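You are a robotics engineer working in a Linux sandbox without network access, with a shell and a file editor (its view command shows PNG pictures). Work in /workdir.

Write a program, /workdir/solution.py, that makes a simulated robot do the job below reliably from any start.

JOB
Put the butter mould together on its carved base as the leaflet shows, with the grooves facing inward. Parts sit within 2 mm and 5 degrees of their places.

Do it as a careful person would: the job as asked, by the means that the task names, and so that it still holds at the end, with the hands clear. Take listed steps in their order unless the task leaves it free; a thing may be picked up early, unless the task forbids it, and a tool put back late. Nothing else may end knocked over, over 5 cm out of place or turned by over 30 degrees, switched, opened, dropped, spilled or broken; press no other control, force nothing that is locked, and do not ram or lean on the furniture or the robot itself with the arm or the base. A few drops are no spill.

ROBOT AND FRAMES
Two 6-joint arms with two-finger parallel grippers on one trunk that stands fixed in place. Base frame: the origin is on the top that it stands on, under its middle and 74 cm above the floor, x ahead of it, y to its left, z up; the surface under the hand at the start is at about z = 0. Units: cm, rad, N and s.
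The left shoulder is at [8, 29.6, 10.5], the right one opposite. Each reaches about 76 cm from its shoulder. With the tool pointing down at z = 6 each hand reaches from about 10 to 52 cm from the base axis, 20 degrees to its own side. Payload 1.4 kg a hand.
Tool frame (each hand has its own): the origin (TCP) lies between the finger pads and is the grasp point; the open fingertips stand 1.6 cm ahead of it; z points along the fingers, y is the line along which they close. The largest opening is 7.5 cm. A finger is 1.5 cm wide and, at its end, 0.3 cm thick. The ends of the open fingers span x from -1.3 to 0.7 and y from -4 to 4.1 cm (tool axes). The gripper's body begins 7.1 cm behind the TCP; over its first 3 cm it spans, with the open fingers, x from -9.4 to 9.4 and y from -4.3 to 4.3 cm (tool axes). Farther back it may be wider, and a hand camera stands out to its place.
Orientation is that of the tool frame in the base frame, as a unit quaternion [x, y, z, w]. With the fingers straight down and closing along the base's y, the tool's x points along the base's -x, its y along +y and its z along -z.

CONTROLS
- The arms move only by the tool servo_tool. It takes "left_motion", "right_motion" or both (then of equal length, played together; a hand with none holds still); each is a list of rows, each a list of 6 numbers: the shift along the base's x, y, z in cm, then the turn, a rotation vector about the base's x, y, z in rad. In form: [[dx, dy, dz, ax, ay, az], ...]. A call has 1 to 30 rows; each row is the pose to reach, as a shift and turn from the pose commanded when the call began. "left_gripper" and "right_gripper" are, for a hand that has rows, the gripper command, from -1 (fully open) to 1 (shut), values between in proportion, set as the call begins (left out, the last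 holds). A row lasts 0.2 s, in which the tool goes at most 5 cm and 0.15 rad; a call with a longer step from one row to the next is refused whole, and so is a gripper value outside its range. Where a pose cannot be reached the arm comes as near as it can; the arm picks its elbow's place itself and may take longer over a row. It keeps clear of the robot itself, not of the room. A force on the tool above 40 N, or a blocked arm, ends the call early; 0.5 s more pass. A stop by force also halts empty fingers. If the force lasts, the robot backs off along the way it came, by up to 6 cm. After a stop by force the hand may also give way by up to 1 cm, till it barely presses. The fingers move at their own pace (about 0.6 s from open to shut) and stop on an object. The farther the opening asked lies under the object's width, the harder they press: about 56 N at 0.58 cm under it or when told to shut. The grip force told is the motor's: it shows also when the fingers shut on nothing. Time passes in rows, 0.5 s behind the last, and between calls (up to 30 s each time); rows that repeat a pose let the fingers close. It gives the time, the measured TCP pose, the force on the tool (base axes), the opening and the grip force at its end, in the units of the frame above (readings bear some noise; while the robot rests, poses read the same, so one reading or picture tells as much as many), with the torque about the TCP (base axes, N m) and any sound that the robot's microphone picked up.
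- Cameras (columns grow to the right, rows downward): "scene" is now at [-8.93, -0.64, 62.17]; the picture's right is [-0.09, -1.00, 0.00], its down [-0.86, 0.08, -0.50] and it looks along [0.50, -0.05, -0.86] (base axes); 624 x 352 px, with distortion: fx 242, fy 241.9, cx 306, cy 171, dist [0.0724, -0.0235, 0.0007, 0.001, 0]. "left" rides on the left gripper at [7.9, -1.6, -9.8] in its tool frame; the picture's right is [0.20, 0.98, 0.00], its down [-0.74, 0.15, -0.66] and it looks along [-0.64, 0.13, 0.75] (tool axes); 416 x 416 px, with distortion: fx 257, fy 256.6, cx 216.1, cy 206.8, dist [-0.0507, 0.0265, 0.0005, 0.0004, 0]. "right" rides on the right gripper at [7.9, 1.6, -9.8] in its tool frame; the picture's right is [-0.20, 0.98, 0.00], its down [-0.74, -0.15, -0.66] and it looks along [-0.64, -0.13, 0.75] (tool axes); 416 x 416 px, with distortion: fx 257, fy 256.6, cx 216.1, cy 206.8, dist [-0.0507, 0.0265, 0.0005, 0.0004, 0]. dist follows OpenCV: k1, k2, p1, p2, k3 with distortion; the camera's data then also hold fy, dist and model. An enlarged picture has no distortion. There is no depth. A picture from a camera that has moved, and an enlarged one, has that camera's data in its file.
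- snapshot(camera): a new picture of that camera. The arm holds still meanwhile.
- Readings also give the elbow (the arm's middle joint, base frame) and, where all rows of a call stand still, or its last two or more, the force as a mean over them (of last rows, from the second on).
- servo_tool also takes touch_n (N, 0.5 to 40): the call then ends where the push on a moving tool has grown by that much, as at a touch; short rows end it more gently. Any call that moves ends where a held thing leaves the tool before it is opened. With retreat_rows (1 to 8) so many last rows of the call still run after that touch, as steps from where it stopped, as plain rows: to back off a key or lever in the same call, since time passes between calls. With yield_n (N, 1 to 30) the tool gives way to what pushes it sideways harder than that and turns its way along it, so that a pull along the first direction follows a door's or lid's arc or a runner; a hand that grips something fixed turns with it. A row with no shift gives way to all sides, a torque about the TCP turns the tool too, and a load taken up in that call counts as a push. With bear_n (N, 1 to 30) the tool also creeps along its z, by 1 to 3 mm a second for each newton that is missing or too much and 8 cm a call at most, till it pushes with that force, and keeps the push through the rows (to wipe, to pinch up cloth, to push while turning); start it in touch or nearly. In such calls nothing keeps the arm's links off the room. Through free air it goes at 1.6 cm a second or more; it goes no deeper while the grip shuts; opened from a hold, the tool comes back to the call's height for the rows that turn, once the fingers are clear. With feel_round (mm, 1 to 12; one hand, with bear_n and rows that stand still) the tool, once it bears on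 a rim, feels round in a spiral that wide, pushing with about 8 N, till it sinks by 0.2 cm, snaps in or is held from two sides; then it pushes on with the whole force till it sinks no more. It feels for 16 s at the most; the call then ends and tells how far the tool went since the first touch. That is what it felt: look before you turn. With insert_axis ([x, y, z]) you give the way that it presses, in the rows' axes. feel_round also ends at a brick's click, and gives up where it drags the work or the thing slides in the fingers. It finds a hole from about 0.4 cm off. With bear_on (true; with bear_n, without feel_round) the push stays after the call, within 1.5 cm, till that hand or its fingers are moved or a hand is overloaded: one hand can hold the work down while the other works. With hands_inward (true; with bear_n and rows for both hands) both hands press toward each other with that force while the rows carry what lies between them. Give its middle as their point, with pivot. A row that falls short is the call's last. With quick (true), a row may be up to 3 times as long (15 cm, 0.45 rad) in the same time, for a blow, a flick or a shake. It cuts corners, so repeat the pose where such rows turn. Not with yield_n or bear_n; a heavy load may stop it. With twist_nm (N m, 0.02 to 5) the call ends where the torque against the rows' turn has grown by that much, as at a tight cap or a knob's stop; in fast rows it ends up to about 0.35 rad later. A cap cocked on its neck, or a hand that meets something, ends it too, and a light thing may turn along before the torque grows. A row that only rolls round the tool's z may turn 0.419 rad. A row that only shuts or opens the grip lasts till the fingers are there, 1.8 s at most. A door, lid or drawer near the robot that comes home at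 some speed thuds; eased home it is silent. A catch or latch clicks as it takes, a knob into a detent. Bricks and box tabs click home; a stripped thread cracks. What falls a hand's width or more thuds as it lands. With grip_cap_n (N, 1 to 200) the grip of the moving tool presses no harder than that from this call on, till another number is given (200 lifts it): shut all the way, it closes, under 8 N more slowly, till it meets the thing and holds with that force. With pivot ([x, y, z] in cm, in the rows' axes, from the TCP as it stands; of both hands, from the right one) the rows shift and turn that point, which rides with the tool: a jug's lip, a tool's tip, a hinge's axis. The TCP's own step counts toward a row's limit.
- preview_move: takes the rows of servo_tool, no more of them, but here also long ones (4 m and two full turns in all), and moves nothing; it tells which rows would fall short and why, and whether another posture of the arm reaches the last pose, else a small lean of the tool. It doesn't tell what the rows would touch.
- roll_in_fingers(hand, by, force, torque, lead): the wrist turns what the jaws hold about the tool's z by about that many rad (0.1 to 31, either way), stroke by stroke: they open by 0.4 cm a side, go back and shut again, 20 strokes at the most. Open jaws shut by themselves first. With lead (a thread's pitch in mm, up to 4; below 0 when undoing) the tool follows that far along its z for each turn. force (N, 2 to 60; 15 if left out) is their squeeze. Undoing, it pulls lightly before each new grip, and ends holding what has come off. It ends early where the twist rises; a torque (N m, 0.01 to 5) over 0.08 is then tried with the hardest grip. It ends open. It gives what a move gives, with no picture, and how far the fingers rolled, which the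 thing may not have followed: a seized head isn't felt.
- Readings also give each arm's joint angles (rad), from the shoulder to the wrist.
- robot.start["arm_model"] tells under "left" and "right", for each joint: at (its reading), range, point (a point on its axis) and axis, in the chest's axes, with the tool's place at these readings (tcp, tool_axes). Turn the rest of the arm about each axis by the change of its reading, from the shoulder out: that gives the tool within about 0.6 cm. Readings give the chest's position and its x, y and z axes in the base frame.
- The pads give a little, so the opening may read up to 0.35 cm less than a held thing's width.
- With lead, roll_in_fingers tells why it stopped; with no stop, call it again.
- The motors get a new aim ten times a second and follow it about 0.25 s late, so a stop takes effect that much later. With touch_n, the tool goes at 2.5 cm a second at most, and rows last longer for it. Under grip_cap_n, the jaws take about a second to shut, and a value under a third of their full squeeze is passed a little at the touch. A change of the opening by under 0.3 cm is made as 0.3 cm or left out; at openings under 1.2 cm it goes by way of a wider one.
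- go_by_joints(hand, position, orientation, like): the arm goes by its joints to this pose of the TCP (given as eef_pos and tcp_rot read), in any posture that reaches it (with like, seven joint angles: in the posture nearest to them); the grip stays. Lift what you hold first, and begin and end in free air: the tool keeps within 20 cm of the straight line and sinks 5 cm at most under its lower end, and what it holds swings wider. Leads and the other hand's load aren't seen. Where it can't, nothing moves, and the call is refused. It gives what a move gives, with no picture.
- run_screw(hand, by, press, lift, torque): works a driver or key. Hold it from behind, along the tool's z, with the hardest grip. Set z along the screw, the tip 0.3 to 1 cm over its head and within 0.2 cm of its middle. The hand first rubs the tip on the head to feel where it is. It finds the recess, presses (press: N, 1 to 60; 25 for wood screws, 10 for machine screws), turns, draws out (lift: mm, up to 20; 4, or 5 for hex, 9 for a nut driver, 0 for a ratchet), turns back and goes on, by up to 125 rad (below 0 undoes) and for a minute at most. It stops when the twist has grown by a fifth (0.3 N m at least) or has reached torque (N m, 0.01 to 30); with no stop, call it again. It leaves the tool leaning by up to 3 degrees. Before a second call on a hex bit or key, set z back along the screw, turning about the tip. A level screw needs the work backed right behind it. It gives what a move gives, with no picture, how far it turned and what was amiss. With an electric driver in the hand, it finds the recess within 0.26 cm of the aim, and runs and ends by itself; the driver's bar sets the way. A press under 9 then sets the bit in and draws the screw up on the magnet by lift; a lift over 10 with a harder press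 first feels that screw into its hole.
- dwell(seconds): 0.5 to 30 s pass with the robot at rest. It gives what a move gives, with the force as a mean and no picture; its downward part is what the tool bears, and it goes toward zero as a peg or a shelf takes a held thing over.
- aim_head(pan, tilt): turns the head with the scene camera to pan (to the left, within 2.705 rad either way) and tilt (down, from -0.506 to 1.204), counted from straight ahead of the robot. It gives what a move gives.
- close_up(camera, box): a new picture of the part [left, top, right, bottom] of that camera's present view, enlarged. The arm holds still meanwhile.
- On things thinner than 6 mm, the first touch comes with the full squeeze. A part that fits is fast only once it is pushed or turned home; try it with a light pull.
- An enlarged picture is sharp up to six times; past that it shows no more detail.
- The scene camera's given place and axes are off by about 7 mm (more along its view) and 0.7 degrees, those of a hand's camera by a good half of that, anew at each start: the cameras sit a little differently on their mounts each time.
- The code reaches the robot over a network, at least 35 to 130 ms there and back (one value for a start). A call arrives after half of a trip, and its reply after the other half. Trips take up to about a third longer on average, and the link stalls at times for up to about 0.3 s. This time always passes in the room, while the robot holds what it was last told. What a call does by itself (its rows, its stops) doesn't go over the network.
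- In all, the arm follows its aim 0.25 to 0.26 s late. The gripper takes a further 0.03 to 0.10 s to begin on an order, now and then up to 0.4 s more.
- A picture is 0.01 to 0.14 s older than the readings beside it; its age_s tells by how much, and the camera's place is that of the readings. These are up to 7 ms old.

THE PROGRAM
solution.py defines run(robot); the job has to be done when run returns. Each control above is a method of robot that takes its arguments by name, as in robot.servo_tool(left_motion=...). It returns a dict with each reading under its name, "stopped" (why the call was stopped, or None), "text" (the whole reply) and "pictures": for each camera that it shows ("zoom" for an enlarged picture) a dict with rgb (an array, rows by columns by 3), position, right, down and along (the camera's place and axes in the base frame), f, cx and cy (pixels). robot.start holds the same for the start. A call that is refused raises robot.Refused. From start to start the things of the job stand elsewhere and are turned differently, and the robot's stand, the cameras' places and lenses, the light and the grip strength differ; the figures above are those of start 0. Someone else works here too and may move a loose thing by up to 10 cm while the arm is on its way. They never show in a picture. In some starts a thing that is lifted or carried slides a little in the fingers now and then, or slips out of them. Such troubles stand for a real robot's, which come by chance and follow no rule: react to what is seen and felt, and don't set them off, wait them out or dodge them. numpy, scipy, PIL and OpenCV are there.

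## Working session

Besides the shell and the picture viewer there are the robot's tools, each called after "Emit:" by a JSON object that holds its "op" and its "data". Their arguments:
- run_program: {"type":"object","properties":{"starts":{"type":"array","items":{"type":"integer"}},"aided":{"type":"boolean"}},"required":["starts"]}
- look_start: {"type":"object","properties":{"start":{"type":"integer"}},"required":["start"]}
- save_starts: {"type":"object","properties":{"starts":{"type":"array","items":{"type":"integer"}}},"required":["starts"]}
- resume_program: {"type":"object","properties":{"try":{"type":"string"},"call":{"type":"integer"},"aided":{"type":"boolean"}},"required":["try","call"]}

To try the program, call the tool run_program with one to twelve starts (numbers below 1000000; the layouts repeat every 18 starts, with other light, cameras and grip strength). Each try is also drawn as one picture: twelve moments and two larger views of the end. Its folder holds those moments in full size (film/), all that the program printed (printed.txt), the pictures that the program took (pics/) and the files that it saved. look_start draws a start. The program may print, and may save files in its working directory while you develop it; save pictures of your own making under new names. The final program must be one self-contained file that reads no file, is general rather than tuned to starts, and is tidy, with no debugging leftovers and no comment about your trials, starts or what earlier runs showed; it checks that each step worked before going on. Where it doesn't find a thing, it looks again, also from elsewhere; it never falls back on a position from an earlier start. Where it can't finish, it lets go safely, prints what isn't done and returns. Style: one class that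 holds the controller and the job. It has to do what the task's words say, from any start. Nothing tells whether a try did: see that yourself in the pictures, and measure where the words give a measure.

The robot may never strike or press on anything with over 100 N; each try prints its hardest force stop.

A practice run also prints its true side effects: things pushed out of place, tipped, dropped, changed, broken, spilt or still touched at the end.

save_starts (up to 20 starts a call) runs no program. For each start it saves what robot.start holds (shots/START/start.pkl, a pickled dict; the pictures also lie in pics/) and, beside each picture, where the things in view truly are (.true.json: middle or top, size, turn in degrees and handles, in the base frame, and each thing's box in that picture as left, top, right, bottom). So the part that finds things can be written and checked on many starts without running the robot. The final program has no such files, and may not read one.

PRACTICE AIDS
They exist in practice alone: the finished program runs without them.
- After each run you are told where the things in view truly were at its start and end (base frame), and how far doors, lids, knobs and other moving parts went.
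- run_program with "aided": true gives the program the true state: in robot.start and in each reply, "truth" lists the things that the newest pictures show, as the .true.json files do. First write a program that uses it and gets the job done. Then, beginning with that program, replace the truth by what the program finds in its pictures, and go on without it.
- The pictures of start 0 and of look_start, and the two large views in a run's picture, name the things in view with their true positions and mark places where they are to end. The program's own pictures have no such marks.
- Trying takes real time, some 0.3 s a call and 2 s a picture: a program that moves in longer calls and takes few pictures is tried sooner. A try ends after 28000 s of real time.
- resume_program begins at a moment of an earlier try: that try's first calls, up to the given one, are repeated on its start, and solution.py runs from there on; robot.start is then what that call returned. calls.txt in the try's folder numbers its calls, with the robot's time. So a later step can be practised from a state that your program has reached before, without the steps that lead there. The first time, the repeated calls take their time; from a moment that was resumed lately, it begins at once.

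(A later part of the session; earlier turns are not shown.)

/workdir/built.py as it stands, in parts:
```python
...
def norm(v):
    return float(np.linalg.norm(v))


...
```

Emit:
{"op": "run_program", "data": {"starts": [444,445,446,447,448,449,450,451,452,453,454,455]}}

```text
start 444: the program ran to its end; ended at 524 s after 325 calls; force stops 0; side effects: none; picture: runs/056_start444/film.png
truly, at the start (base frame, cm): carved mould base middle [43.6, 18.6, 1.1], turned 121.0 degrees; grooved mould side middle [43.6, 40.6, 3.1], turned -118.0 degrees; mould end board middle [35.3, 6.5, 2.7], turned -172.0 degrees; brass tie middle [34.8, -4.4, 1.3], turned 69.0 degrees; grooved mould side middle [59.8, 33.7, 3.1], turned -136.0 degrees; mould end board middle [28.7, 11.5, 2.7], turned -132.0 degrees; brass tie middle [19.4, 14.9, 1.3], turned -33.0 degrees; butter plunger middle [64.1, 24.8, 4.2], turned -177.0 degrees; glazed butter bowl middle [23.5, -43.3, 3.6], turned 135.0 degrees; butter mould leaflet middle [61.5, -3.4, 13.3], turned -136.0 degrees
truly, at the end (base frame, cm): carved mould base middle [43.6, 18.5, 1.1], turned 121.0 degrees; grooved mould side middle [40.4, 16.7, 4.5], turned -59.0 degrees; mould end board middle [40.6, 23.6, 4.9], turned -59.0 degrees; brass tie middle [47.4, 12.3, 7.1], turned 121.0 degrees; grooved mould side middle [46.8, 20.5, 4.5], turned 121.0 degrees; mould end board middle [46.6, 13.6, 4.9], turned -59.0 degrees; brass tie middle [39.8, 24.9, 7.1], turned -59.0 degrees; butter plunger middle [43.6, 18.5, 6.4], turned -59.0 degrees; glazed butter bowl middle [23.5, -43.3, 3.6], turned 135.0 degrees
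the fingers missed the plunger
The butter mould is put together.

start 445: the program ran to its end; ended at 480 s after 278 calls; force stops 0; side effects: none; picture: runs/056_start445/film.png
truly, at the start (base frame, cm): carved mould base middle [36.3, -24.2, 1.1], turned -176.0 degrees; grooved mould side middle [12.3, -15.1, 3.1], turned -43.0 degrees; mould end board middle [49.2, -33.6, 2.7], turned -33.0 degrees; brass tie middle [57.1, -19.1, 1.3], turned -22.0 degrees; grooved mould side middle [21.9, 1.0, 3.1], turned -38.0 degrees; mould end board middle [58.6, -35.2, 2.7], turned -30.0 degrees; brass tie middle [37.6, -2.7, 1.3], turned 46.0 degrees; butter plunger middle [25.6, 10.7, 4.2], turned -34.0 degrees; coarse salt crock middle [21.2, 45.3, 6.0], turned -30.0 degrees; butter mould leaflet middle [59.5, 6.0, 13.3], turned -46.0 degrees
truly, at the end (base frame, cm): carved mould base middle [36.3, -24.2, 1.1], turned -176.0 degrees; grooved mould side middle [36.1, -20.5, 4.5], turned -176.0 degrees; mould end board middle [42.1, -23.8, 4.9], turned 3.0 degrees; brass tie middle [28.9, -24.7, 7.1], turned 3.0 degrees; grooved mould side middle [36.5, -27.9, 4.5], turned 4.0 degrees; mould end board middle [30.5, -24.6, 4.9], turned 3.0 degrees; brass tie middle [43.6, -23.7, 7.1], turned -177.0 degrees; butter plunger middle [36.3, -24.2, 6.4], turned 4.0 degrees; coarse salt crock middle [21.2, 45.3, 6.0], turned -30.0 degrees
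The butter mould is put together.

start 446: the program ran to its end; ended at 1089 s after 638 calls; force stops 0; side effects: none; picture: runs/056_start446/film.png
truly, at the start (base frame, cm): carved mould base middle [41.4, -13.8, 1.1], turned -150.0 degrees; grooved mould side middle [16.5, -9.5, 3.1], turned -34.0 degrees; mould end board middle [37.1, -34.8, 2.7], turned -65.0 degrees; brass tie middle [56.2, -21.5, 1.3], turned -38.0 degrees; grooved mould side middle [20.4, -1.4, 3.1], turned -45.0 degrees; mould end board middle [54.9, -36.6, 2.7], turned -69.0 degrees; brass tie middle [67.2, -28.6, 1.3], turned 66.0 degrees; butter plunger middle [31.2, 3.4, 4.2], turned -108.0 degrees; coarse salt crock middle [21.2, 45.3, 6.0], turned -30.0 degrees; butter mould leaflet middle [60.7, 4.7, 13.3], turned -46.0 degrees
truly, at the end (base frame, cm): carved mould base middle [36.4, -19.8, 1.1], turned -150.0 degrees; grooved mould side middle [38.3, -23.0, 4.5], turned 30.0 degrees; mould end board middle [31.4, -22.7, 4.9], turned -149.0 degrees; brass tie middle [42.8, -16.1, 7.1], turned -150.0 degrees; grooved mould side middle [34.5, -16.6, 4.5], turned -150.0 degrees; mould end board middle [41.5, -16.9, 4.9], turned -149.0 degrees; brass tie middle [30.0, -23.5, 7.1], turned 31.0 degrees; butter plunger middle [36.4, -19.8, 6.4], turned -149.0 degrees; coarse salt crock middle [21.2, 45.3, 6.0], turned -30.0 degrees
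the right hand does not see the parts where they were
the tie slipped out of the fingers
a tie has rolled over
the tie slipped out of the fingers
the right hand does not see the parts where they were
a tie has rolled over
the right hand does not see the parts where they were
no way to take the tie from where it was
the plunger slipped out of the fingers
The butter mould is put together.

start 447: the program ran to its end; ended at 563 s after 350 calls; force stops 0; side effects: none; picture: runs/056_start447/film.png
truly, at the start (base frame, cm): carved mould base middle [37.8, -15.7, 1.1], turned 150.0 degrees; grooved mould side middle [13.4, -7.4, 3.1], turned -35.0 degrees; mould end board middle [50.6, -28.9, 2.7], turned -84.0 degrees; brass tie middle [71.2, -26.7, 1.3], turned 63.0 degrees; grooved mould side middle [19.7, 1.8, 3.1], turned -36.0 degrees; mould end board middle [39.9, -37.6, 2.7], turned -72.0 degrees; brass tie middle [60.6, -34.8, 1.3], turned -139.0 degrees; butter plunger middle [31.9, 5.5, 4.2], turned -25.0 degrees; coarse salt crock middle [21.2, 45.3, 6.0], turned -30.0 degrees; butter mould leaflet middle [56.7, 6.8, 13.3], turned -41.0 degrees
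truly, at the end (base frame, cm): carved mould base middle [37.8, -15.7, 1.1], turned 150.0 degrees; grooved mould side middle [39.7, -12.5, 4.5], turned 150.0 degrees; mould end board middle [42.8, -18.6, 4.9], turned -30.0 degrees; brass tie middle [31.3, -12.0, 7.1], turned 150.0 degrees; grooved mould side middle [36.0, -18.9, 4.5], turned -30.0 degrees; mould end board middle [32.8, -12.7, 4.9], turned -30.0 degrees; brass tie middle [44.2, -19.4, 7.1], turned -30.0 degrees; butter plunger middle [37.8, -15.7, 6.4], turned -30.0 degrees; coarse salt crock middle [21.2, 45.3, 6.0], turned -30.0 degrees
the right hand does not see the parts where they were
a plunger has been moved
The butter mould is put together.

start 448: the program ran to its end; ended at 449 s after 280 calls; force stops 0; side effects: none; picture: runs/056_start448/film.png
truly, at the start (base frame, cm): carved mould base middle [41.6, 10.4, 1.1], turned -88.0 degrees; grooved mould side middle [42.8, 45.0, 3.1], turned -134.0 degrees; mould end board middle [19.6, 10.4, 2.7], turned -155.0 degrees; brass tie middle [24.1, 27.5, 1.3], turned -93.0 degrees; grooved mould side middle [56.9, 35.2, 3.1], turned -123.0 degrees; mould end board middle [29.6, -0.6, 2.7], turned -145.0 degrees; brass tie middle [12.9, -0.7, 1.3], turned 158.0 degrees; butter plunger middle [59.7, 21.2, 4.2], turned 157.0 degrees; glazed butter bowl middle [23.5, -43.3, 3.6], turned 135.0 degrees; butter mould leaflet middle [60.2, -5.8, 13.3], turned -135.0 degrees
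truly, at the end (base frame, cm): carved mould base middle [41.6, 10.4, 1.1], turned -88.0 degrees; grooved mould side middle [37.9, 10.2, 4.5], turned -88.0 degrees; mould end board middle [41.8, 4.6, 4.9], turned -87.0 degrees; brass tie middle [41.2, 17.8, 7.1], turned -87.0 degrees; grooved mould side middle [45.3, 10.6, 4.5], turned 93.0 degrees; mould end board middle [41.3, 16.2, 4.9], turned -88.0 degrees; brass tie middle [41.9, 3.0, 7.1], turned -88.0 degrees; butter plunger middle [41.6, 10.3, 6.4], turned 93.0 degrees; glazed butter bowl middle [23.5, -43.3, 3.6], turned 135.0 degrees
The butter mould is put together.

start 449: the program ran to its end; ended at 799 s after 474 calls; force stops 0; side effects: none; picture: runs/056_start449/film.png
truly, at the start (base frame, cm): carved mould base middle [43.1, -11.7, 1.1], turned 33.0 degrees; grooved mould side middle [15.3, -14.1, 3.1], turned -31.0 degrees; mould end board middle [42.8, -32.9, 2.7], turned -39.0 degrees; brass tie middle [55.3, -17.7, 1.3], turned 159.0 degrees; grooved mould side middle [30.3, 10.9, 3.1], turned -22.0 degrees; mould end board middle [60.5, -36.1, 2.7], turned -56.0 degrees; brass tie middle [73.6, -30.9, 1.3], turned 68.0 degrees; butter plunger middle [26.2, -26.2, 4.2], turned 96.0 degrees; coarse salt crock middle [21.2, 45.3, 6.0], turned -30.0 degrees; butter mould leaflet middle [63.7, 2.2, 13.3], turned -44.0 degrees
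truly, at the end (base frame, cm): carved mould base middle [41.5, -13.4, 1.1], turned 53.0 degrees; grooved mould side middle [38.6, -11.1, 4.5], turned -127.0 degrees; mould end board middle [45.1, -8.7, 4.9], turned -127.0 degrees; brass tie middle [46.0, -7.4, 7.1], turned 53.0 degrees; grooved mould side middle [44.5, -15.6, 4.5], turned 53.0 degrees; mould end board middle [38.0, -18.0, 4.9], turned -127.0 degrees; brass tie middle [37.1, -19.2, 7.1], turned 53.0 degrees; butter plunger middle [41.5, -13.4, 6.4], turned 53.0 degrees; coarse salt crock middle [21.2, 45.3, 6.0], turned -30.0 degrees
the right hand does not see the parts where they were
the board slipped out of the fingers
the board slipped out of the fingers
the tie slipped out of the fingers
The butter mould is put together.

start 450: the program ran to its end; ended at 532 s after 312 calls; force stops 0; side effects: none; picture: runs/056_start450/film.png
truly, at the start (base frame, cm): carved mould base middle [33.6, -8.9, 1.1], turned -9.0 degrees; grooved mould side middle [12.6, -14.0, 3.1], turned -41.0 degrees; mould end board middle [23.5, -25.0, 2.7], turned -60.0 degrees; brass tie middle [50.4, -23.1, 1.3], turned 14.0 degrees; grooved mould side middle [12.3, 7.9, 3.1], turned -15.0 degrees; mould end board middle [27.3, -29.7, 2.7], turned -10.0 degrees; brass tie middle [63.9, -19.1, 1.3], turned 180.0 degrees; butter plunger middle [25.7, 12.9, 4.2], turned -161.0 degrees; butter mould leaflet middle [55.2, 11.3, 13.3], turned -43.0 degrees; coarse salt crock middle [14.1, 52.3, 6.0], turned -30.0 degrees
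truly, at the end (base frame, cm): carved mould base middle [33.6, -8.9, 1.1], turned -9.0 degrees; grooved mould side middle [33.0, -12.6, 4.5], turned -9.0 degrees; mould end board middle [27.8, -8.0, 4.9], turned -9.0 degrees; brass tie middle [26.1, -7.8, 7.1], turned 171.0 degrees; grooved mould side middle [34.1, -5.3, 4.5], turned 171.0 degrees; mould end board middle [39.3, -9.8, 4.9], turned 171.0 degrees; brass tie middle [40.8, -10.1, 7.1], turned 171.0 degrees; butter plunger middle [33.5, -8.9, 6.4], turned 171.0 degrees; coarse salt crock middle [14.1, 52.3, 6.0], turned -30.0 degrees
The butter mould is put together.

start 451: the program ran to its end; ended at 641 s after 386 calls; force stops 0; side effects: none; picture: runs/056_start451/film.png
truly, at the start (base frame, cm): carved mould base middle [30.2, 32.6, 1.1], turned -49.0 degrees; grooved mould side middle [53.7, 39.7, 3.1], turned -130.0 degrees; mould end board middle [26.6, 12.2, 2.7], turned -170.0 degrees; brass tie middle [31.6, 1.7, 1.3], turned -13.0 degrees; grooved mould side middle [58.8, 35.3, 3.1], turned -148.0 degrees; mould end board middle [25.1, -3.6, 2.7], turned -137.0 degrees; brass tie middle [44.7, 9.4, 1.3], turned 162.0 degrees; butter plunger middle [61.2, 24.0, 4.2], turned -140.0 degrees; glazed butter bowl middle [23.5, -43.3, 3.6], turned 135.0 degrees; butter mould leaflet middle [63.4, -0.9, 13.3], turned -136.0 degrees
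truly, at the end (base frame, cm): carved mould base middle [30.3, 32.6, 1.1], turned -49.0 degrees; grooved mould side middle [33.0, 35.0, 4.5], turned 131.0 degrees; mould end board middle [34.1, 28.2, 4.9], turned -49.0 degrees; brass tie middle [25.3, 38.3, 7.1], turned 131.0 degrees; grooved mould side middle [27.4, 30.2, 4.5], turned -49.0 degrees; mould end board middle [26.4, 37.0, 4.9], turned -49.0 degrees; brass tie middle [35.1, 27.0, 7.1], turned -49.0 degrees; butter plunger middle [30.2, 32.6, 6.4], turned -50.0 degrees; glazed butter bowl middle [23.5, -43.3, 3.6], turned 135.0 degrees
the tie slipped out of the fingers
The butter mould is put together.

start 452: the program ran to its end; ended at 537 s after 325 calls; force stops 0; side effects: none; picture: runs/056_start452/film.png
truly, at the start (base frame, cm): carved mould base middle [34.4, -16.7, 1.1], turned 44.0 degrees; grooved mould side middle [8.8, -10.9, 3.1], turned -6.0 degrees; mould end board middle [37.2, -31.5, 2.7], turned -31.0 degrees; brass tie middle [48.8, -28.9, 1.3], turned 62.0 degrees; grooved mould side middle [17.7, -6.7, 3.1], turned -36.0 degrees; mould end board middle [42.3, -41.9, 2.7], turned -52.0 degrees; brass tie middle [57.0, -41.2, 1.3], turned 164.0 degrees; butter plunger middle [20.7, 15.5, 4.2], turned 58.0 degrees; butter mould leaflet middle [59.2, -4.2, 13.3], turned -46.0 degrees; coarse salt crock middle [14.1, 45.3, 6.0], turned -30.0 degrees
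truly, at the end (base frame, cm): carved mould base middle [34.4, -16.8, 1.1], turned 44.0 degrees; grooved mould side middle [36.9, -19.4, 4.5], turned 44.0 degrees; mould end board middle [38.5, -12.7, 4.9], turned -136.0 degrees; brass tie middle [29.0, -22.0, 7.1], turned 44.0 degrees; grooved mould side middle [31.8, -14.1, 4.5], turned -136.0 degrees; mould end board middle [30.1, -20.8, 4.9], turned -136.0 degrees; brass tie middle [39.7, -11.6, 7.1], turned 45.0 degrees; butter plunger middle [34.3, -16.8, 6.4], turned 44.0 degrees; coarse salt crock middle [14.1, 45.3, 6.0], turned -30.0 degrees
The butter mould is put together.

start 453: the program ran to its end; ended at 542 s after 331 calls; force stops 0; side effects: none; picture: runs/056_start453/film.png
truly, at the start (base frame, cm): carved mould base middle [36.5, -16.7, 1.1], turned -141.0 degrees; grooved mould side middle [17.8, -9.7, 3.1], turned -30.0 degrees; mould end board middle [46.2, -36.6, 2.7], turned -75.0 degrees; brass tie middle [74.4, -30.3, 1.3], turned -99.0 degrees; grooved mould side middle [24.0, 1.0, 3.1], turned -26.0 degrees; mould end board middle [56.3, -30.2, 2.7], turned -45.0 degrees; brass tie middle [64.4, -35.8, 1.3], turned -140.0 degrees; butter plunger middle [28.3, 12.6, 4.2], turned 46.0 degrees; coarse salt crock middle [21.2, 45.3, 6.0], turned -30.0 degrees; butter mould leaflet middle [57.4, 1.1, 13.3], turned -51.0 degrees
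truly, at the end (base frame, cm): carved mould base middle [36.5, -16.7, 1.1], turned -141.0 degrees; grooved mould side middle [38.8, -19.6, 4.5], turned 39.0 degrees; mould end board middle [32.0, -20.4, 4.9], turned -141.0 degrees; brass tie middle [42.2, -12.1, 7.1], turned -141.0 degrees; grooved mould side middle [34.1, -13.8, 4.5], turned -141.0 degrees; mould end board middle [41.0, -13.0, 4.9], turned -141.0 degrees; brass tie middle [30.7, -21.5, 7.1], turned -140.0 degrees; butter plunger middle [36.6, -16.7, 6.4], turned 39.0 degrees; coarse salt crock middle [21.2, 45.3, 6.0], turned -30.0 degrees
the fingers missed the plunger
The butter mould is put together.

start 454: the program ran to its end; ended at 454 s after 278 calls; force stops 0; side effects: none; picture: runs/056_start454/film.png
truly, at the start (base frame, cm): carved mould base middle [30.3, -27.0, 1.1], turned 49.0 degrees; grooved mould side middle [15.1, -4.8, 3.1], turned -61.0 degrees; mould end board middle [43.8, -31.7, 2.7], turned -50.0 degrees; brass tie middle [40.7, -13.2, 1.3], turned 177.0 degrees; grooved mould side middle [20.9, 2.8, 3.1], turned -31.0 degrees; mould end board middle [50.1, -40.1, 2.7], turned -37.0 degrees; brass tie middle [65.6, -28.2, 1.3], turned -84.0 degrees; butter plunger middle [42.3, -0.3, 4.2], turned 149.0 degrees; butter mould leaflet middle [53.7, 13.2, 13.3], turned -45.0 degrees
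truly, at the end (base frame, cm): carved mould base middle [30.3, -27.0, 1.1], turned 49.0 degrees; grooved mould side middle [27.5, -24.5, 4.5], turned -131.0 degrees; mould end board middle [26.5, -31.4, 4.9], turned -131.0 degrees; brass tie middle [35.1, -21.3, 7.1], turned 49.0 degrees; grooved mould side middle [33.1, -29.4, 4.5], turned 49.0 degrees; mould end board middle [34.1, -22.5, 4.9], turned -131.0 degrees; brass tie middle [25.5, -32.6, 7.1], turned -131.0 degrees; butter plunger middle [30.3, -27.0, 6.4], turned 49.0 degrees
The butter mould is put together.

start 455: the program ran to its end; ended at 574 s after 338 calls; force stops 0; side effects: none; picture: runs/056_start455/film.png
truly, at the start (base frame, cm): carved mould base middle [42.4, -12.8, 1.1], turned -20.0 degrees; grooved mould side middle [13.2, -16.9, 3.1], turned -70.0 degrees; mould end board middle [51.2, -31.3, 2.7], turned -72.0 degrees; brass tie middle [68.9, -29.4, 1.3], turned 23.0 degrees; grooved mould side middle [25.7, 7.0, 3.1], turned -38.0 degrees; mould end board middle [57.8, -36.3, 2.7], turned -56.0 degrees; brass tie middle [28.8, -21.5, 1.3], turned 35.0 degrees; butter plunger middle [38.9, 21.7, 4.2], turned 83.0 degrees; coarse salt crock middle [21.2, 45.3, 6.0], turned -30.0 degrees; butter mould leaflet middle [62.0, 3.6, 13.3], turned -45.0 degrees
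truly, at the end (base frame, cm): carved mould base middle [42.4, -12.8, 1.1], turned -19.0 degrees; grooved mould side middle [43.6, -9.3, 4.5], turned 161.0 degrees; mould end board middle [36.9, -10.9, 4.9], turned -19.0 degrees; brass tie middle [49.4, -15.3, 7.1], turned 161.0 degrees; grooved mould side middle [41.2, -16.3, 4.5], turned -19.0 degrees; mould end board middle [47.9, -14.8, 4.9], turned -19.0 degrees; brass tie middle [35.4, -10.4, 7.1], turned 161.0 degrees; butter plunger middle [42.5, -12.9, 6.4], turned -19.0 degrees; coarse salt crock middle [21.2, 45.3, 6.0], turned -30.0 degrees
The butter mould is put together.
```

```bash
cd /workdir && cat > tmp/ends2.py <<'E'
"""compact lines: tag: base | 7 parts in the reported order (side, board, tie, side, board, tie, plunger), each x y z yaw.
Prints the worst offset by the rounded figures, and with the base's pose refined within its rounding by all the parts."""
import sys,numpy as np,itertools
W=np.array([(0,3.7,4.5),(5.8,0,4.9),(7.4,0,7.1)]*2+[(0,0,6.4)]); N='side board tie side board tie plunger'.split()
for line in sys.stdin:
    if not line.strip(): continue
    tag,rest=line.split(':'); a=np.array([[float(x) for x in p.split()] for p in rest.split('|')]); b,P=a[0],a[1:]
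    def errs(dx,dy,da):
        t=np.radians(b[3]+da); c,s=np.cos(t),np.sin(t); d=P[:,:2]-b[:2]-(dx,dy)
        l=np.c_[c*d[:,0]+s*d[:,1],-s*d[:,0]+c*d[:,1],P[:,2]]; return np.linalg.norm(np.abs(l)-W,axis=1),l
    e,l=errs(0,0,0); g=np.linspace(-1,1,5)
    r=min((errs(x*.05,y*.05,t*.5)[0] for x,y,t in itertools.product(g,g,g)),key=lambda e:(e**2).sum())
    ang=np.abs((P[:,3]-b[3]+90)%180-90).max()
    ok=all(abs((P[i,3]-b[3]-(0 if l[i,1]<0 else 180)+180)%360-180)<6 for i in(0,3))
    print(tag,f'rounded {e.max():.2f} ({N[e.argmax()]}) refined {r.max():.2f} angle {ang:.0f} grooves in {ok}')
E
python3 tmp/ends2.py <<'E'
444: 43.6 18.5 1.1 121|40.4 16.7 4.5 -59|40.6 23.6 4.9 -59|47.4 12.3 7.1 121|46.8 20.5 4.5 121|46.6 13.6 4.9 -59|39.8 24.9 7.1 -59|43.6 18.5 6.4 -59
445: 36.3 -24.2 1.1 -176|36.1 -20.5 4.5 -176|42.1 -23.8 4.9 3|28.9 -24.7 7.1 3|36.5 -27.9 4.5 4|30.5 -24.6 4.9 3|43.6 -23.7 7.1 -177|36.3 -24.2 6.4 4
446: 36.4 -19.8 1.1 -150|38.3 -23.0 4.5 30|31.4 -22.7 4.9 -149|42.8 -16.1 7.1 -150|34.5 -16.6 4.5 -150|41.5 -16.9 4.9 -149|30.0 -23.5 7.1 31|36.4 -19.8 6.4 -149
447: 37.8 -15.7 1.1 150|39.7 -12.5 4.5 150|42.8 -18.6 4.9 -30|31.3 -12.0 7.1 150|36.0 -18.9 4.5 -30|32.8 -12.7 4.9 -30|44.2 -19.4 7.1 -30|37.8 -15.7 6.4 -30
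448: 41.6 10.4 1.1 -88|37.9 10.2 4.5 -88|41.8 4.6 4.9 -87|41.2 17.8 7.1 -87|45.3 10.6 4.5 93|41.3 16.2 4.9 -88|41.9 3.0 7.1 -88|41.6 10.3 6.4 93
449: 41.5 -13.4 1.1 53|38.6 -11.1 4.5 -127|45.1 -8.7 4.9 -127|46.0 -7.4 7.1 53|44.5 -15.6 4.5 53|38.0 -18.0 4.9 -127|37.1 -19.2 7.1 53|41.5 -13.4 6.4 53
450: 33.6 -8.9 1.1 -9|33.0 -12.6 4.5 -9|27.8 -8.0 4.9 -9|26.1 -7.8 7.1 171|34.1 -5.3 4.5 171|39.3 -9.8 4.9 171|40.8 -10.1 7.1 171|33.5 -8.9 6.4 171
451: 30.3 32.6 1.1 -49|33.0 35.0 4.5 131|34.1 28.2 4.9 -49|25.3 38.3 7.1 131|27.4 30.2 4.5 -49|26.4 37.0 4.9 -49|35.1 27.0 7.1 -49|30.2 32.6 6.4 -50
452: 34.4 -16.8 1.1 44|36.9 -19.4 4.5 44|38.5 -12.7 4.9 -136|29.0 -22.0 7.1 44|31.8 -14.1 4.5 -136|30.1 -20.8 4.9 -136|39.7 -11.6 7.1 45|34.3 -16.8 6.4 44
453: 36.5 -16.7 1.1 -141|38.8 -19.6 4.5 39|32.0 -20.4 4.9 -141|42.2 -12.1 7.1 -141|34.1 -13.8 4.5 -141|41.0 -13.0 4.9 -141|30.7 -21.5 7.1 -140|36.6 -16.7 6.4 39
454: 30.3 -27.0 1.1 49|27.5 -24.5 4.5 -131|26.5 -31.4 4.9 -131|35.1 -21.3 7.1 49|33.1 -29.4 4.5 49|34.1 -22.5 4.9 -131|25.5 -32.6 7.1 -131|30.3 -27.0 6.4 49
455: 42.4 -12.8 1.1 -19|43.6 -9.3 4.5 161|36.9 -10.9 4.9 -19|49.4 -15.3 7.1 161|41.2 -16.3 4.5 -19|47.9 -14.8 4.9 -19|35.4 -10.4 7.1 161|42.5 -12.9 6.4 -19
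E
```

```text
444 rounded 0.14 (tie) refined 0.09 angle 0 grooves in True
445 rounded 0.08 (tie) refined 0.07 angle 1 grooves in True
446 rounded 0.08 (board) refined 0.08 angle 1 grooves in True
447 rounded 0.10 (board) refined 0.09 angle 0 grooves in True
448 rounded 0.14 (tie) refined 0.08 angle 1 grooves in True
449 rounded 0.13 (board) refined 0.07 angle 0 grooves in True
450 rounded 0.20 (tie) refined 0.14 angle 0 grooves in True
451 rounded 0.19 (tie) refined 0.13 angle 1 grooves in True
452 rounded 0.13 (board) refined 0.09 angle 1 grooves in True
453 rounded 0.15 (tie) refined 0.13 angle 1 grooves in True
454 rounded 0.13 (tie) refined 0.05 angle 0 grooves in True
455 rounded 0.14 (plunger) refined 0.09 angle 0 grooves in True
```

View /workdir/runs/056_start446/film.png

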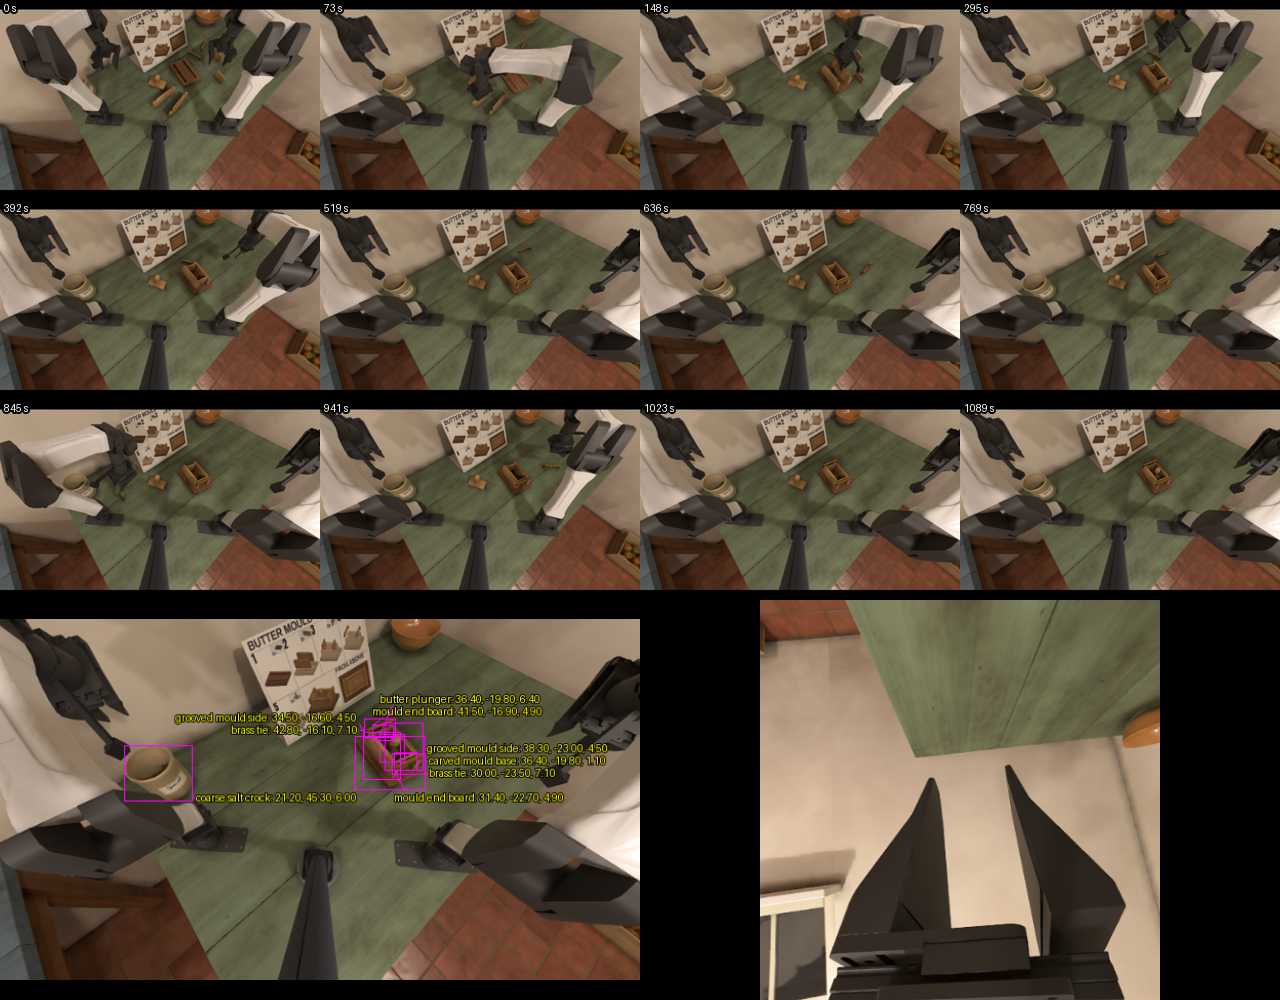

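Emit:
{"op": "run_program", "data": {"starts": [456,457,458,459,460,461]}}

```text
start 456: the program ran to its end; ended at 508 s after 303 calls; force stops 0; side effects: none; picture: runs/057_start456/film.png
truly, at the start (base frame, cm): carved mould base middle [25.4, -9.6, 1.1], turned -140.0 degrees; grooved mould side middle [3.7, -14.1, 3.1], turned -36.0 degrees; mould end board middle [35.4, -31.5, 2.7], turned -53.0 degrees; brass tie middle [46.8, -22.2, 1.3], turned 16.0 degrees; grooved mould side middle [10.7, 4.5, 3.1], turned -73.0 degrees; mould end board middle [35.3, -38.9, 2.7], turned -22.0 degrees; brass tie middle [16.2, -24.6, 1.3], turned 110.0 degrees; butter plunger middle [21.6, 23.5, 4.2], turned -43.0 degrees; coarse salt crock middle [10.6, 48.8, 6.0], turned -30.0 degrees; butter mould leaflet middle [51.6, 8.1, 13.3], turned -44.0 degrees
truly, at the end (base frame, cm): carved mould base middle [25.4, -9.6, 1.1], turned -140.0 degrees; grooved mould side middle [27.8, -12.4, 4.5], turned 40.0 degrees; mould end board middle [21.0, -13.3, 4.9], turned 40.0 degrees; brass tie middle [31.1, -4.8, 7.1], turned 39.0 degrees; grooved mould side middle [23.1, -6.7, 4.5], turned -140.0 degrees; mould end board middle [29.9, -5.9, 4.9], turned -140.0 degrees; brass tie middle [19.7, -14.4, 7.1], turned 40.0 degrees; butter plunger middle [25.5, -9.6, 6.4], turned -140.0 degrees; coarse salt crock middle [10.6, 48.8, 6.0], turned -30.0 degrees
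The butter mould is put together.

start 457: the program ran to its end; ended at 542 s after 322 calls; force stops 0; side effects: none; picture: runs/057_start457/film.png
truly, at the start (base frame, cm): carved mould base middle [44.6, 20.7, 1.1], turned -28.0 degrees; grooved mould side middle [51.3, 50.1, 3.1], turned -113.0 degrees; mould end board middle [18.7, 23.8, 2.7], turned -144.0 degrees; brass tie middle [37.3, 3.5, 1.3], turned -164.0 degrees; grooved mould side middle [63.1, 32.1, 3.1], turned -161.0 degrees; mould end board middle [25.8, 2.9, 2.7], turned -113.0 degrees; brass tie middle [31.2, 10.2, 1.3], turned -33.0 degrees; butter plunger middle [30.3, 37.6, 4.2], turned 122.0 degrees; glazed butter bowl middle [23.5, -36.3, 3.6], turned 135.0 degrees; butter mould leaflet middle [60.0, 0.9, 13.3], turned -137.0 degrees
truly, at the end (base frame, cm): carved mould base middle [44.3, 22.6, 1.1], turned -38.0 degrees; grooved mould side middle [46.6, 25.5, 4.5], turned 141.0 degrees; mould end board middle [48.8, 19.0, 4.9], turned 142.0 degrees; brass tie middle [38.5, 27.2, 7.1], turned -38.0 degrees; grooved mould side middle [42.0, 19.7, 4.5], turned -38.0 degrees; mould end board middle [39.7, 26.2, 4.9], turned -38.0 degrees; brass tie middle [50.1, 18.0, 7.1], turned -38.0 degrees; butter plunger middle [44.2, 22.5, 6.4], turned 142.0 degrees; glazed butter bowl middle [23.5, -36.3, 3.6], turned 135.0 degrees
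The butter mould is put together.

start 458: the program ran to its end; ended at 497 s after 301 calls; force stops 0; side effects: none; picture: runs/057_start458/film.png
truly, at the start (base frame, cm): carved mould base middle [46.7, -16.8, 1.1], turned 33.0 degrees; grooved mould side middle [18.5, -17.1, 3.1], turned -35.0 degrees; mould end board middle [30.4, -31.6, 2.7], turned -69.0 degrees; brass tie middle [27.8, -15.8, 1.3], turned 9.0 degrees; grooved mould side middle [19.3, -4.8, 3.1], turned -82.0 degrees; mould end board middle [47.8, -40.2, 2.7], turned -41.0 degrees; brass tie middle [54.7, -47.1, 1.3], turned 84.0 degrees; butter plunger middle [27.3, 12.1, 4.2], turned 89.0 degrees; coarse salt crock middle [21.2, 45.3, 6.0], turned -30.0 degrees; butter mould leaflet middle [61.9, 1.6, 13.3], turned -43.0 degrees
truly, at the end (base frame, cm): carved mould base middle [44.5, -17.0, 1.1], turned 52.0 degrees; grooved mould side middle [47.4, -19.3, 4.5], turned 52.0 degrees; mould end board middle [40.8, -21.6, 4.9], turned -128.0 degrees; brass tie middle [39.9, -22.9, 7.1], turned -128.0 degrees; grooved mould side middle [41.6, -14.7, 4.5], turned -128.0 degrees; mould end board middle [48.1, -12.4, 4.9], turned -128.0 degrees; brass tie middle [49.0, -11.2, 7.1], turned 52.0 degrees; butter plunger middle [44.5, -17.0, 6.4], turned 52.0 degrees; coarse salt crock middle [21.2, 45.3, 6.0], turned -30.0 degrees
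The butter mould is put together.

start 459: the program ran to its end; ended at 541 s after 312 calls; force stops 0; side effects: none; picture: runs/057_start459/film.png
truly, at the start (base frame, cm): carved mould base middle [36.8, -3.8, 1.1], turned 146.0 degrees; grooved mould side middle [10.4, 2.0, 3.1], turned -51.0 degrees; mould end board middle [32.3, -30.7, 2.7], turned -30.0 degrees; brass tie middle [56.2, -33.2, 1.3], turned 77.0 degrees; grooved mould side middle [13.3, 5.8, 3.1], turned -45.0 degrees; mould end board middle [40.6, -33.6, 2.7], turned -5.0 degrees; brass tie middle [24.0, -10.2, 1.3], turned -172.0 degrees; butter plunger middle [21.6, 11.3, 4.2], turned -127.0 degrees; butter mould leaflet middle [49.9, 14.5, 13.3], turned -46.0 degrees; coarse salt crock middle [14.1, 52.3, 6.0], turned -30.0 degrees
truly, at the end (base frame, cm): carved mould base middle [36.8, -3.8, 1.1], turned 146.0 degrees; grooved mould side middle [38.9, -0.7, 4.5], turned 146.0 degrees; mould end board middle [32.0, -0.5, 4.9], turned -34.0 degrees; brass tie middle [30.7, 0.4, 7.1], turned 146.0 degrees; grooved mould side middle [34.7, -6.9, 4.5], turned -34.0 degrees; mould end board middle [41.6, -7.1, 4.9], turned -34.0 degrees; brass tie middle [42.9, -7.9, 7.1], turned 146.0 degrees; butter plunger middle [36.9, -3.8, 6.4], turned -34.0 degrees; coarse salt crock middle [14.1, 52.3, 6.0], turned -30.0 degrees; butter mould leaflet middle [49.9, 14.5, 13.3], turned -46.0 degrees
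the plunger slipped out of the fingers
The butter mould is put together.

start 460: the program ran to its end; ended at 811 s after 478 calls; force stops 0; side effects: none; picture: runs/057_start460/film.png
truly, at the start (base frame, cm): carved mould base middle [31.8, -18.2, 1.1], turned -116.0 degrees; grooved mould side middle [12.1, -10.0, 3.1], turned -76.0 degrees; mould end board middle [48.6, -21.0, 2.7], turned -77.0 degrees; brass tie middle [45.5, -8.0, 1.3], turned -149.0 degrees; grooved mould side middle [14.6, 2.4, 3.1], turned -29.0 degrees; mould end board middle [41.5, -30.1, 2.7], turned -4.0 degrees; brass tie middle [56.5, -15.4, 1.3], turned 174.0 degrees; butter plunger middle [21.9, 15.8, 4.2], turned 86.0 degrees; butter mould leaflet middle [53.2, 11.2, 13.3], turned -46.0 degrees; coarse salt crock middle [14.1, 52.3, 6.0], turned -30.0 degrees
truly, at the end (base frame, cm): carved mould base middle [31.8, -18.2, 1.1], turned -116.0 degrees; grooved mould side middle [28.5, -16.6, 4.5], turned -116.0 degrees; mould end board middle [34.4, -13.0, 4.9], turned -116.0 degrees; brass tie middle [28.6, -24.8, 7.1], turned 64.0 degrees; grooved mould side middle [35.1, -19.8, 4.5], turned 64.0 degrees; mould end board middle [29.2, -23.4, 4.9], turned -116.0 degrees; brass tie middle [35.2, -11.4, 7.1], turned 64.0 degrees; butter plunger middle [31.9, -18.2, 6.4], turned 64.0 degrees; coarse salt crock middle [13.3, 52.7, 6.0], turned -30.0 degrees
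the side slipped out of the fingers
the side slipped out of the fingers
the left arm was stopped: stopped in row 6 (left hand): the arm was blocked (forearm on something outside); the commanded pose is now the measured one
The butter mould is put together.

start 461: the program ran to its end; ended at 728 s after 413 calls; force stops 0; side effects: none; picture: runs/057_start461/film.png
truly, at the start (base frame, cm): carved mould base middle [39.1, -14.5, 1.1], turned -78.0 degrees; grooved mould side middle [14.1, -4.1, 3.1], turned -37.0 degrees; mould end board middle [44.6, -30.6, 2.7], turned -71.0 degrees; brass tie middle [44.3, -40.3, 1.3], turned -125.0 degrees; grooved mould side middle [20.3, -2.5, 3.1], turned -50.0 degrees; mould end board middle [56.0, -30.3, 2.7], turned -7.0 degrees; brass tie middle [65.7, -36.7, 1.3], turned -114.0 degrees; butter plunger middle [29.5, 3.7, 4.2], turned 135.0 degrees; coarse salt crock middle [21.2, 45.3, 6.0], turned -30.0 degrees; butter mould leaflet middle [62.6, -1.8, 13.3], turned -51.0 degrees
truly, at the end (base frame, cm): carved mould base middle [39.1, -14.4, 1.1], turned -78.0 degrees; grooved mould side middle [35.4, -15.2, 4.5], turned -78.0 degrees; mould end board middle [40.2, -20.1, 4.9], turned -78.0 degrees; brass tie middle [40.5, -21.7, 7.1], turned -78.0 degrees; grooved mould side middle [42.7, -13.7, 4.5], turned 102.0 degrees; mould end board middle [37.9, -8.8, 4.9], turned -78.0 degrees; brass tie middle [37.6, -7.2, 7.1], turned 102.0 degrees; butter plunger middle [39.1, -14.4, 6.4], turned 102.0 degrees; coarse salt crock middle [21.2, 45.3, 6.0], turned -30.0 degrees
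the tie slipped out of the fingers
the tie slipped out of the fingers
a tie has rolled over
The butter mould is put together.
```

```bash
cd /workdir && python3 tmp/ends2.py <<'E'
456: 25.4 -9.6 1.1 -140|27.8 -12.4 4.5 40|21.0 -13.3 4.9 40|31.1 -4.8 7.1 39|23.1 -6.7 4.5 -140|29.9 -5.9 4.9 -140|19.7 -14.4 7.1 40|25.5 -9.6 6.4 -140
457: 44.3 22.6 1.1 -38|46.6 25.5 4.5 141|48.8 19.0 4.9 142|38.5 27.2 7.1 -38|42.0 19.7 4.5 -38|39.7 26.2 4.9 -38|50.1 18.0 7.1 -38|44.2 22.5 6.4 142
458: 44.5 -17.0 1.1 52|47.4 -19.3 4.5 52|40.8 -21.6 4.9 -128|39.9 -22.9 7.1 -128|41.6 -14.7 4.5 -128|48.1 -12.4 4.9 -128|49.0 -11.2 7.1 52|44.5 -17.0 6.4 52
459: 36.8 -3.8 1.1 146|38.9 -0.7 4.5 146|32.0 -0.5 4.9 -34|30.7 0.4 7.1 146|34.7 -6.9 4.5 -34|41.6 -7.1 4.9 -34|42.9 -7.9 7.1 146|36.9 -3.8 6.4 -34
460: 31.8 -18.2 1.1 -116|28.5 -16.6 4.5 -116|34.4 -13.0 4.9 -116|28.6 -24.8 7.1 64|35.1 -19.8 4.5 64|29.2 -23.4 4.9 -116|35.2 -11.4 7.1 64|31.9 -18.2 6.4 64
461: 39.1 -14.4 1.1 -78|35.4 -15.2 4.5 -78|40.2 -20.1 4.9 -78|40.5 -21.7 7.1 -78|42.7 -13.7 4.5 102|37.9 -8.8 4.9 -78|37.6 -7.2 7.1 102|39.1 -14.4 6.4 102
E
cat src/e_room.py; grep -n -i "block\|stop" runs/057_start460/calls.txt | head
```

```text
456 rounded 0.10 (side) refined 0.11 angle 1 grooves in True
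457 rounded 0.14 (plunger) refined 0.11 angle 1 grooves in True
458 rounded 0.13 (board) refined 0.09 angle 0 grooves in True
459 rounded 0.10 (plunger) refined 0.08 angle 0 grooves in True
460 rounded 0.22 (tie) refined 0.16 angle 0 grooves in True
461 rounded 0.15 (tie) refined 0.07 angle 0 grooves in True


# ---------------------------------------------------------------- the room

CELL = 0.5
MAP_CORNER = np.array([-30.0, -90.0])
MAP_SIZE = (300, 360)
POLE = [block(np.eye(4), (-5, 4.5, -4.8, 4.8, 0, 9)),
        block(pose((0, 0, 5), turn(Y * -0.3)), (-3.5, 3.5, -3.5, 3.5, 0, 70))]


def map_layers(view, robot):
    """Seen from above: where the picture shows the table, something pale, the floor, or anything else."""
    cells = np.stack(np.meshgrid(*map(np.arange, MAP_SIZE), [0]), -1)[:, :, 0] * CELL + np.r_[MAP_CORNER, 0]
    pixels, depth = project(view, cells)
    shown = cv2.dilate(silhouette(view, robot), np.ones((7, 7))) == 0
    table = np.hypot(view.red, view.yellow) < 0.11
    pale = ~table & (view.red < 0.25) & (view.yellow < 0)
    floor = view.red - view.yellow > 0.36
    classes = np.dstack([table, pale, floor, ~table]) & shown[..., None]
    pixels = pixels.astype(np.float32)
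    layers = cv2.remap(classes.astype(np.float32), pixels[..., 0], pixels[..., 1], cv2.INTER_LINEAR)
    return (layers > 0.5) & (depth > 20)[..., None]


def cell_place(cells):
    return np.asarray(cells, float) * CELL + MAP_CORNER


def disc(radius):
    size = 2 * round(radius / CELL) + 1
    return cv2.getStructuringElement(cv2.MORPH_ELLIPSE, (size, size))


def table_outline(layers):
    """The table's corners, in map cells."""
    table = cv2.morphologyEx(layers[..., 0].astype(np.uint8), cv2.MORPH_OPEN, disc(1))
    _, labels, stats, _ = cv2.connectedComponentsWithStats(table)
    large = 1 + np.flatnonzero(stats[1:, cv2.CC_STAT_AREA] * CELL ** 2 > 40)
    if not len(large):
        raise RuntimeError("the table is not in view")
    return cv2.approxPolyDP(cv2.convexHull(cv2.findNonZero(np.isin(labels, large).astype(np.uint8))), 4, True)[:, 0]


def find_walls(layers, rim):
    """A wall stands on each edge of the table behind which there is something pale and no floor."""
    walls = []
    for start, end in zip(rim, np.roll(rim, -1, 0)):
        along = unit(end - start)
        outward = np.array([along[1], -along[0]])
        probes = (np.linspace(start, end, 60) + outward * 3 / CELL).astype(int)
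        probes = probes[((probes >= 0) & (probes < MAP_SIZE)).all(1)]
        _, pale, floor, _ = layers[probes[:, 1], probes[:, 0]].sum(0) * norm(end - start) * CELL / 60
        if pale > 10 and floor < 0.1 * pale:
            frame = flat_pose(*cell_place((start + end) / 2), 0, np.arctan2(outward[1], outward[0]))
            walls.append(block(frame, (-1.5, 50, -100, 100, -50, 150)))
    return walls


def find_leaflet(layers, inside):
    """The leaflet, from its foot: a straight pale edge of 42 cm with table before and beside it."""
    pale = layers[..., 1] & (cv2.erode(inside, disc(4)) > 0)
    evidence = pale.astype(np.float32) - layers[..., 0]
    x, y = np.meshgrid(*[np.arange(-48, 49) * CELL] * 2)
    best = (0, None)
    for yaw in np.arange(-180, 180, 2) * DEG:
        along, behind = x * np.cos(yaw) + y * np.sin(yaw), y * np.cos(yaw) - x * np.sin(yaw)
        face = (np.abs(along) < 21) & (behind > 0) & (behind < 1.5)
        around = (np.abs(along) < 23) & (behind > -1.5) & (behind < np.where(np.abs(along) < 21, 0, 1))
        pattern = np.where(face, 1 / face.sum(), -0.3 * around / around.sum()).astype(np.float32)
        _, score, _, cell = cv2.minMaxLoc(cv2.matchTemplate(evidence, pattern, cv2.TM_CCORR))
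        if score > best[0]:
            best = (score, flat_pose(*cell_place(np.add(cell, 48)), 0, yaw))
    if best[0] < 0.7:
        return []
    return [block(best[1] @ pose(rotation=turn(X * -27 * DEG)), (-22, 22, -1, 25, -12, 31))]
```

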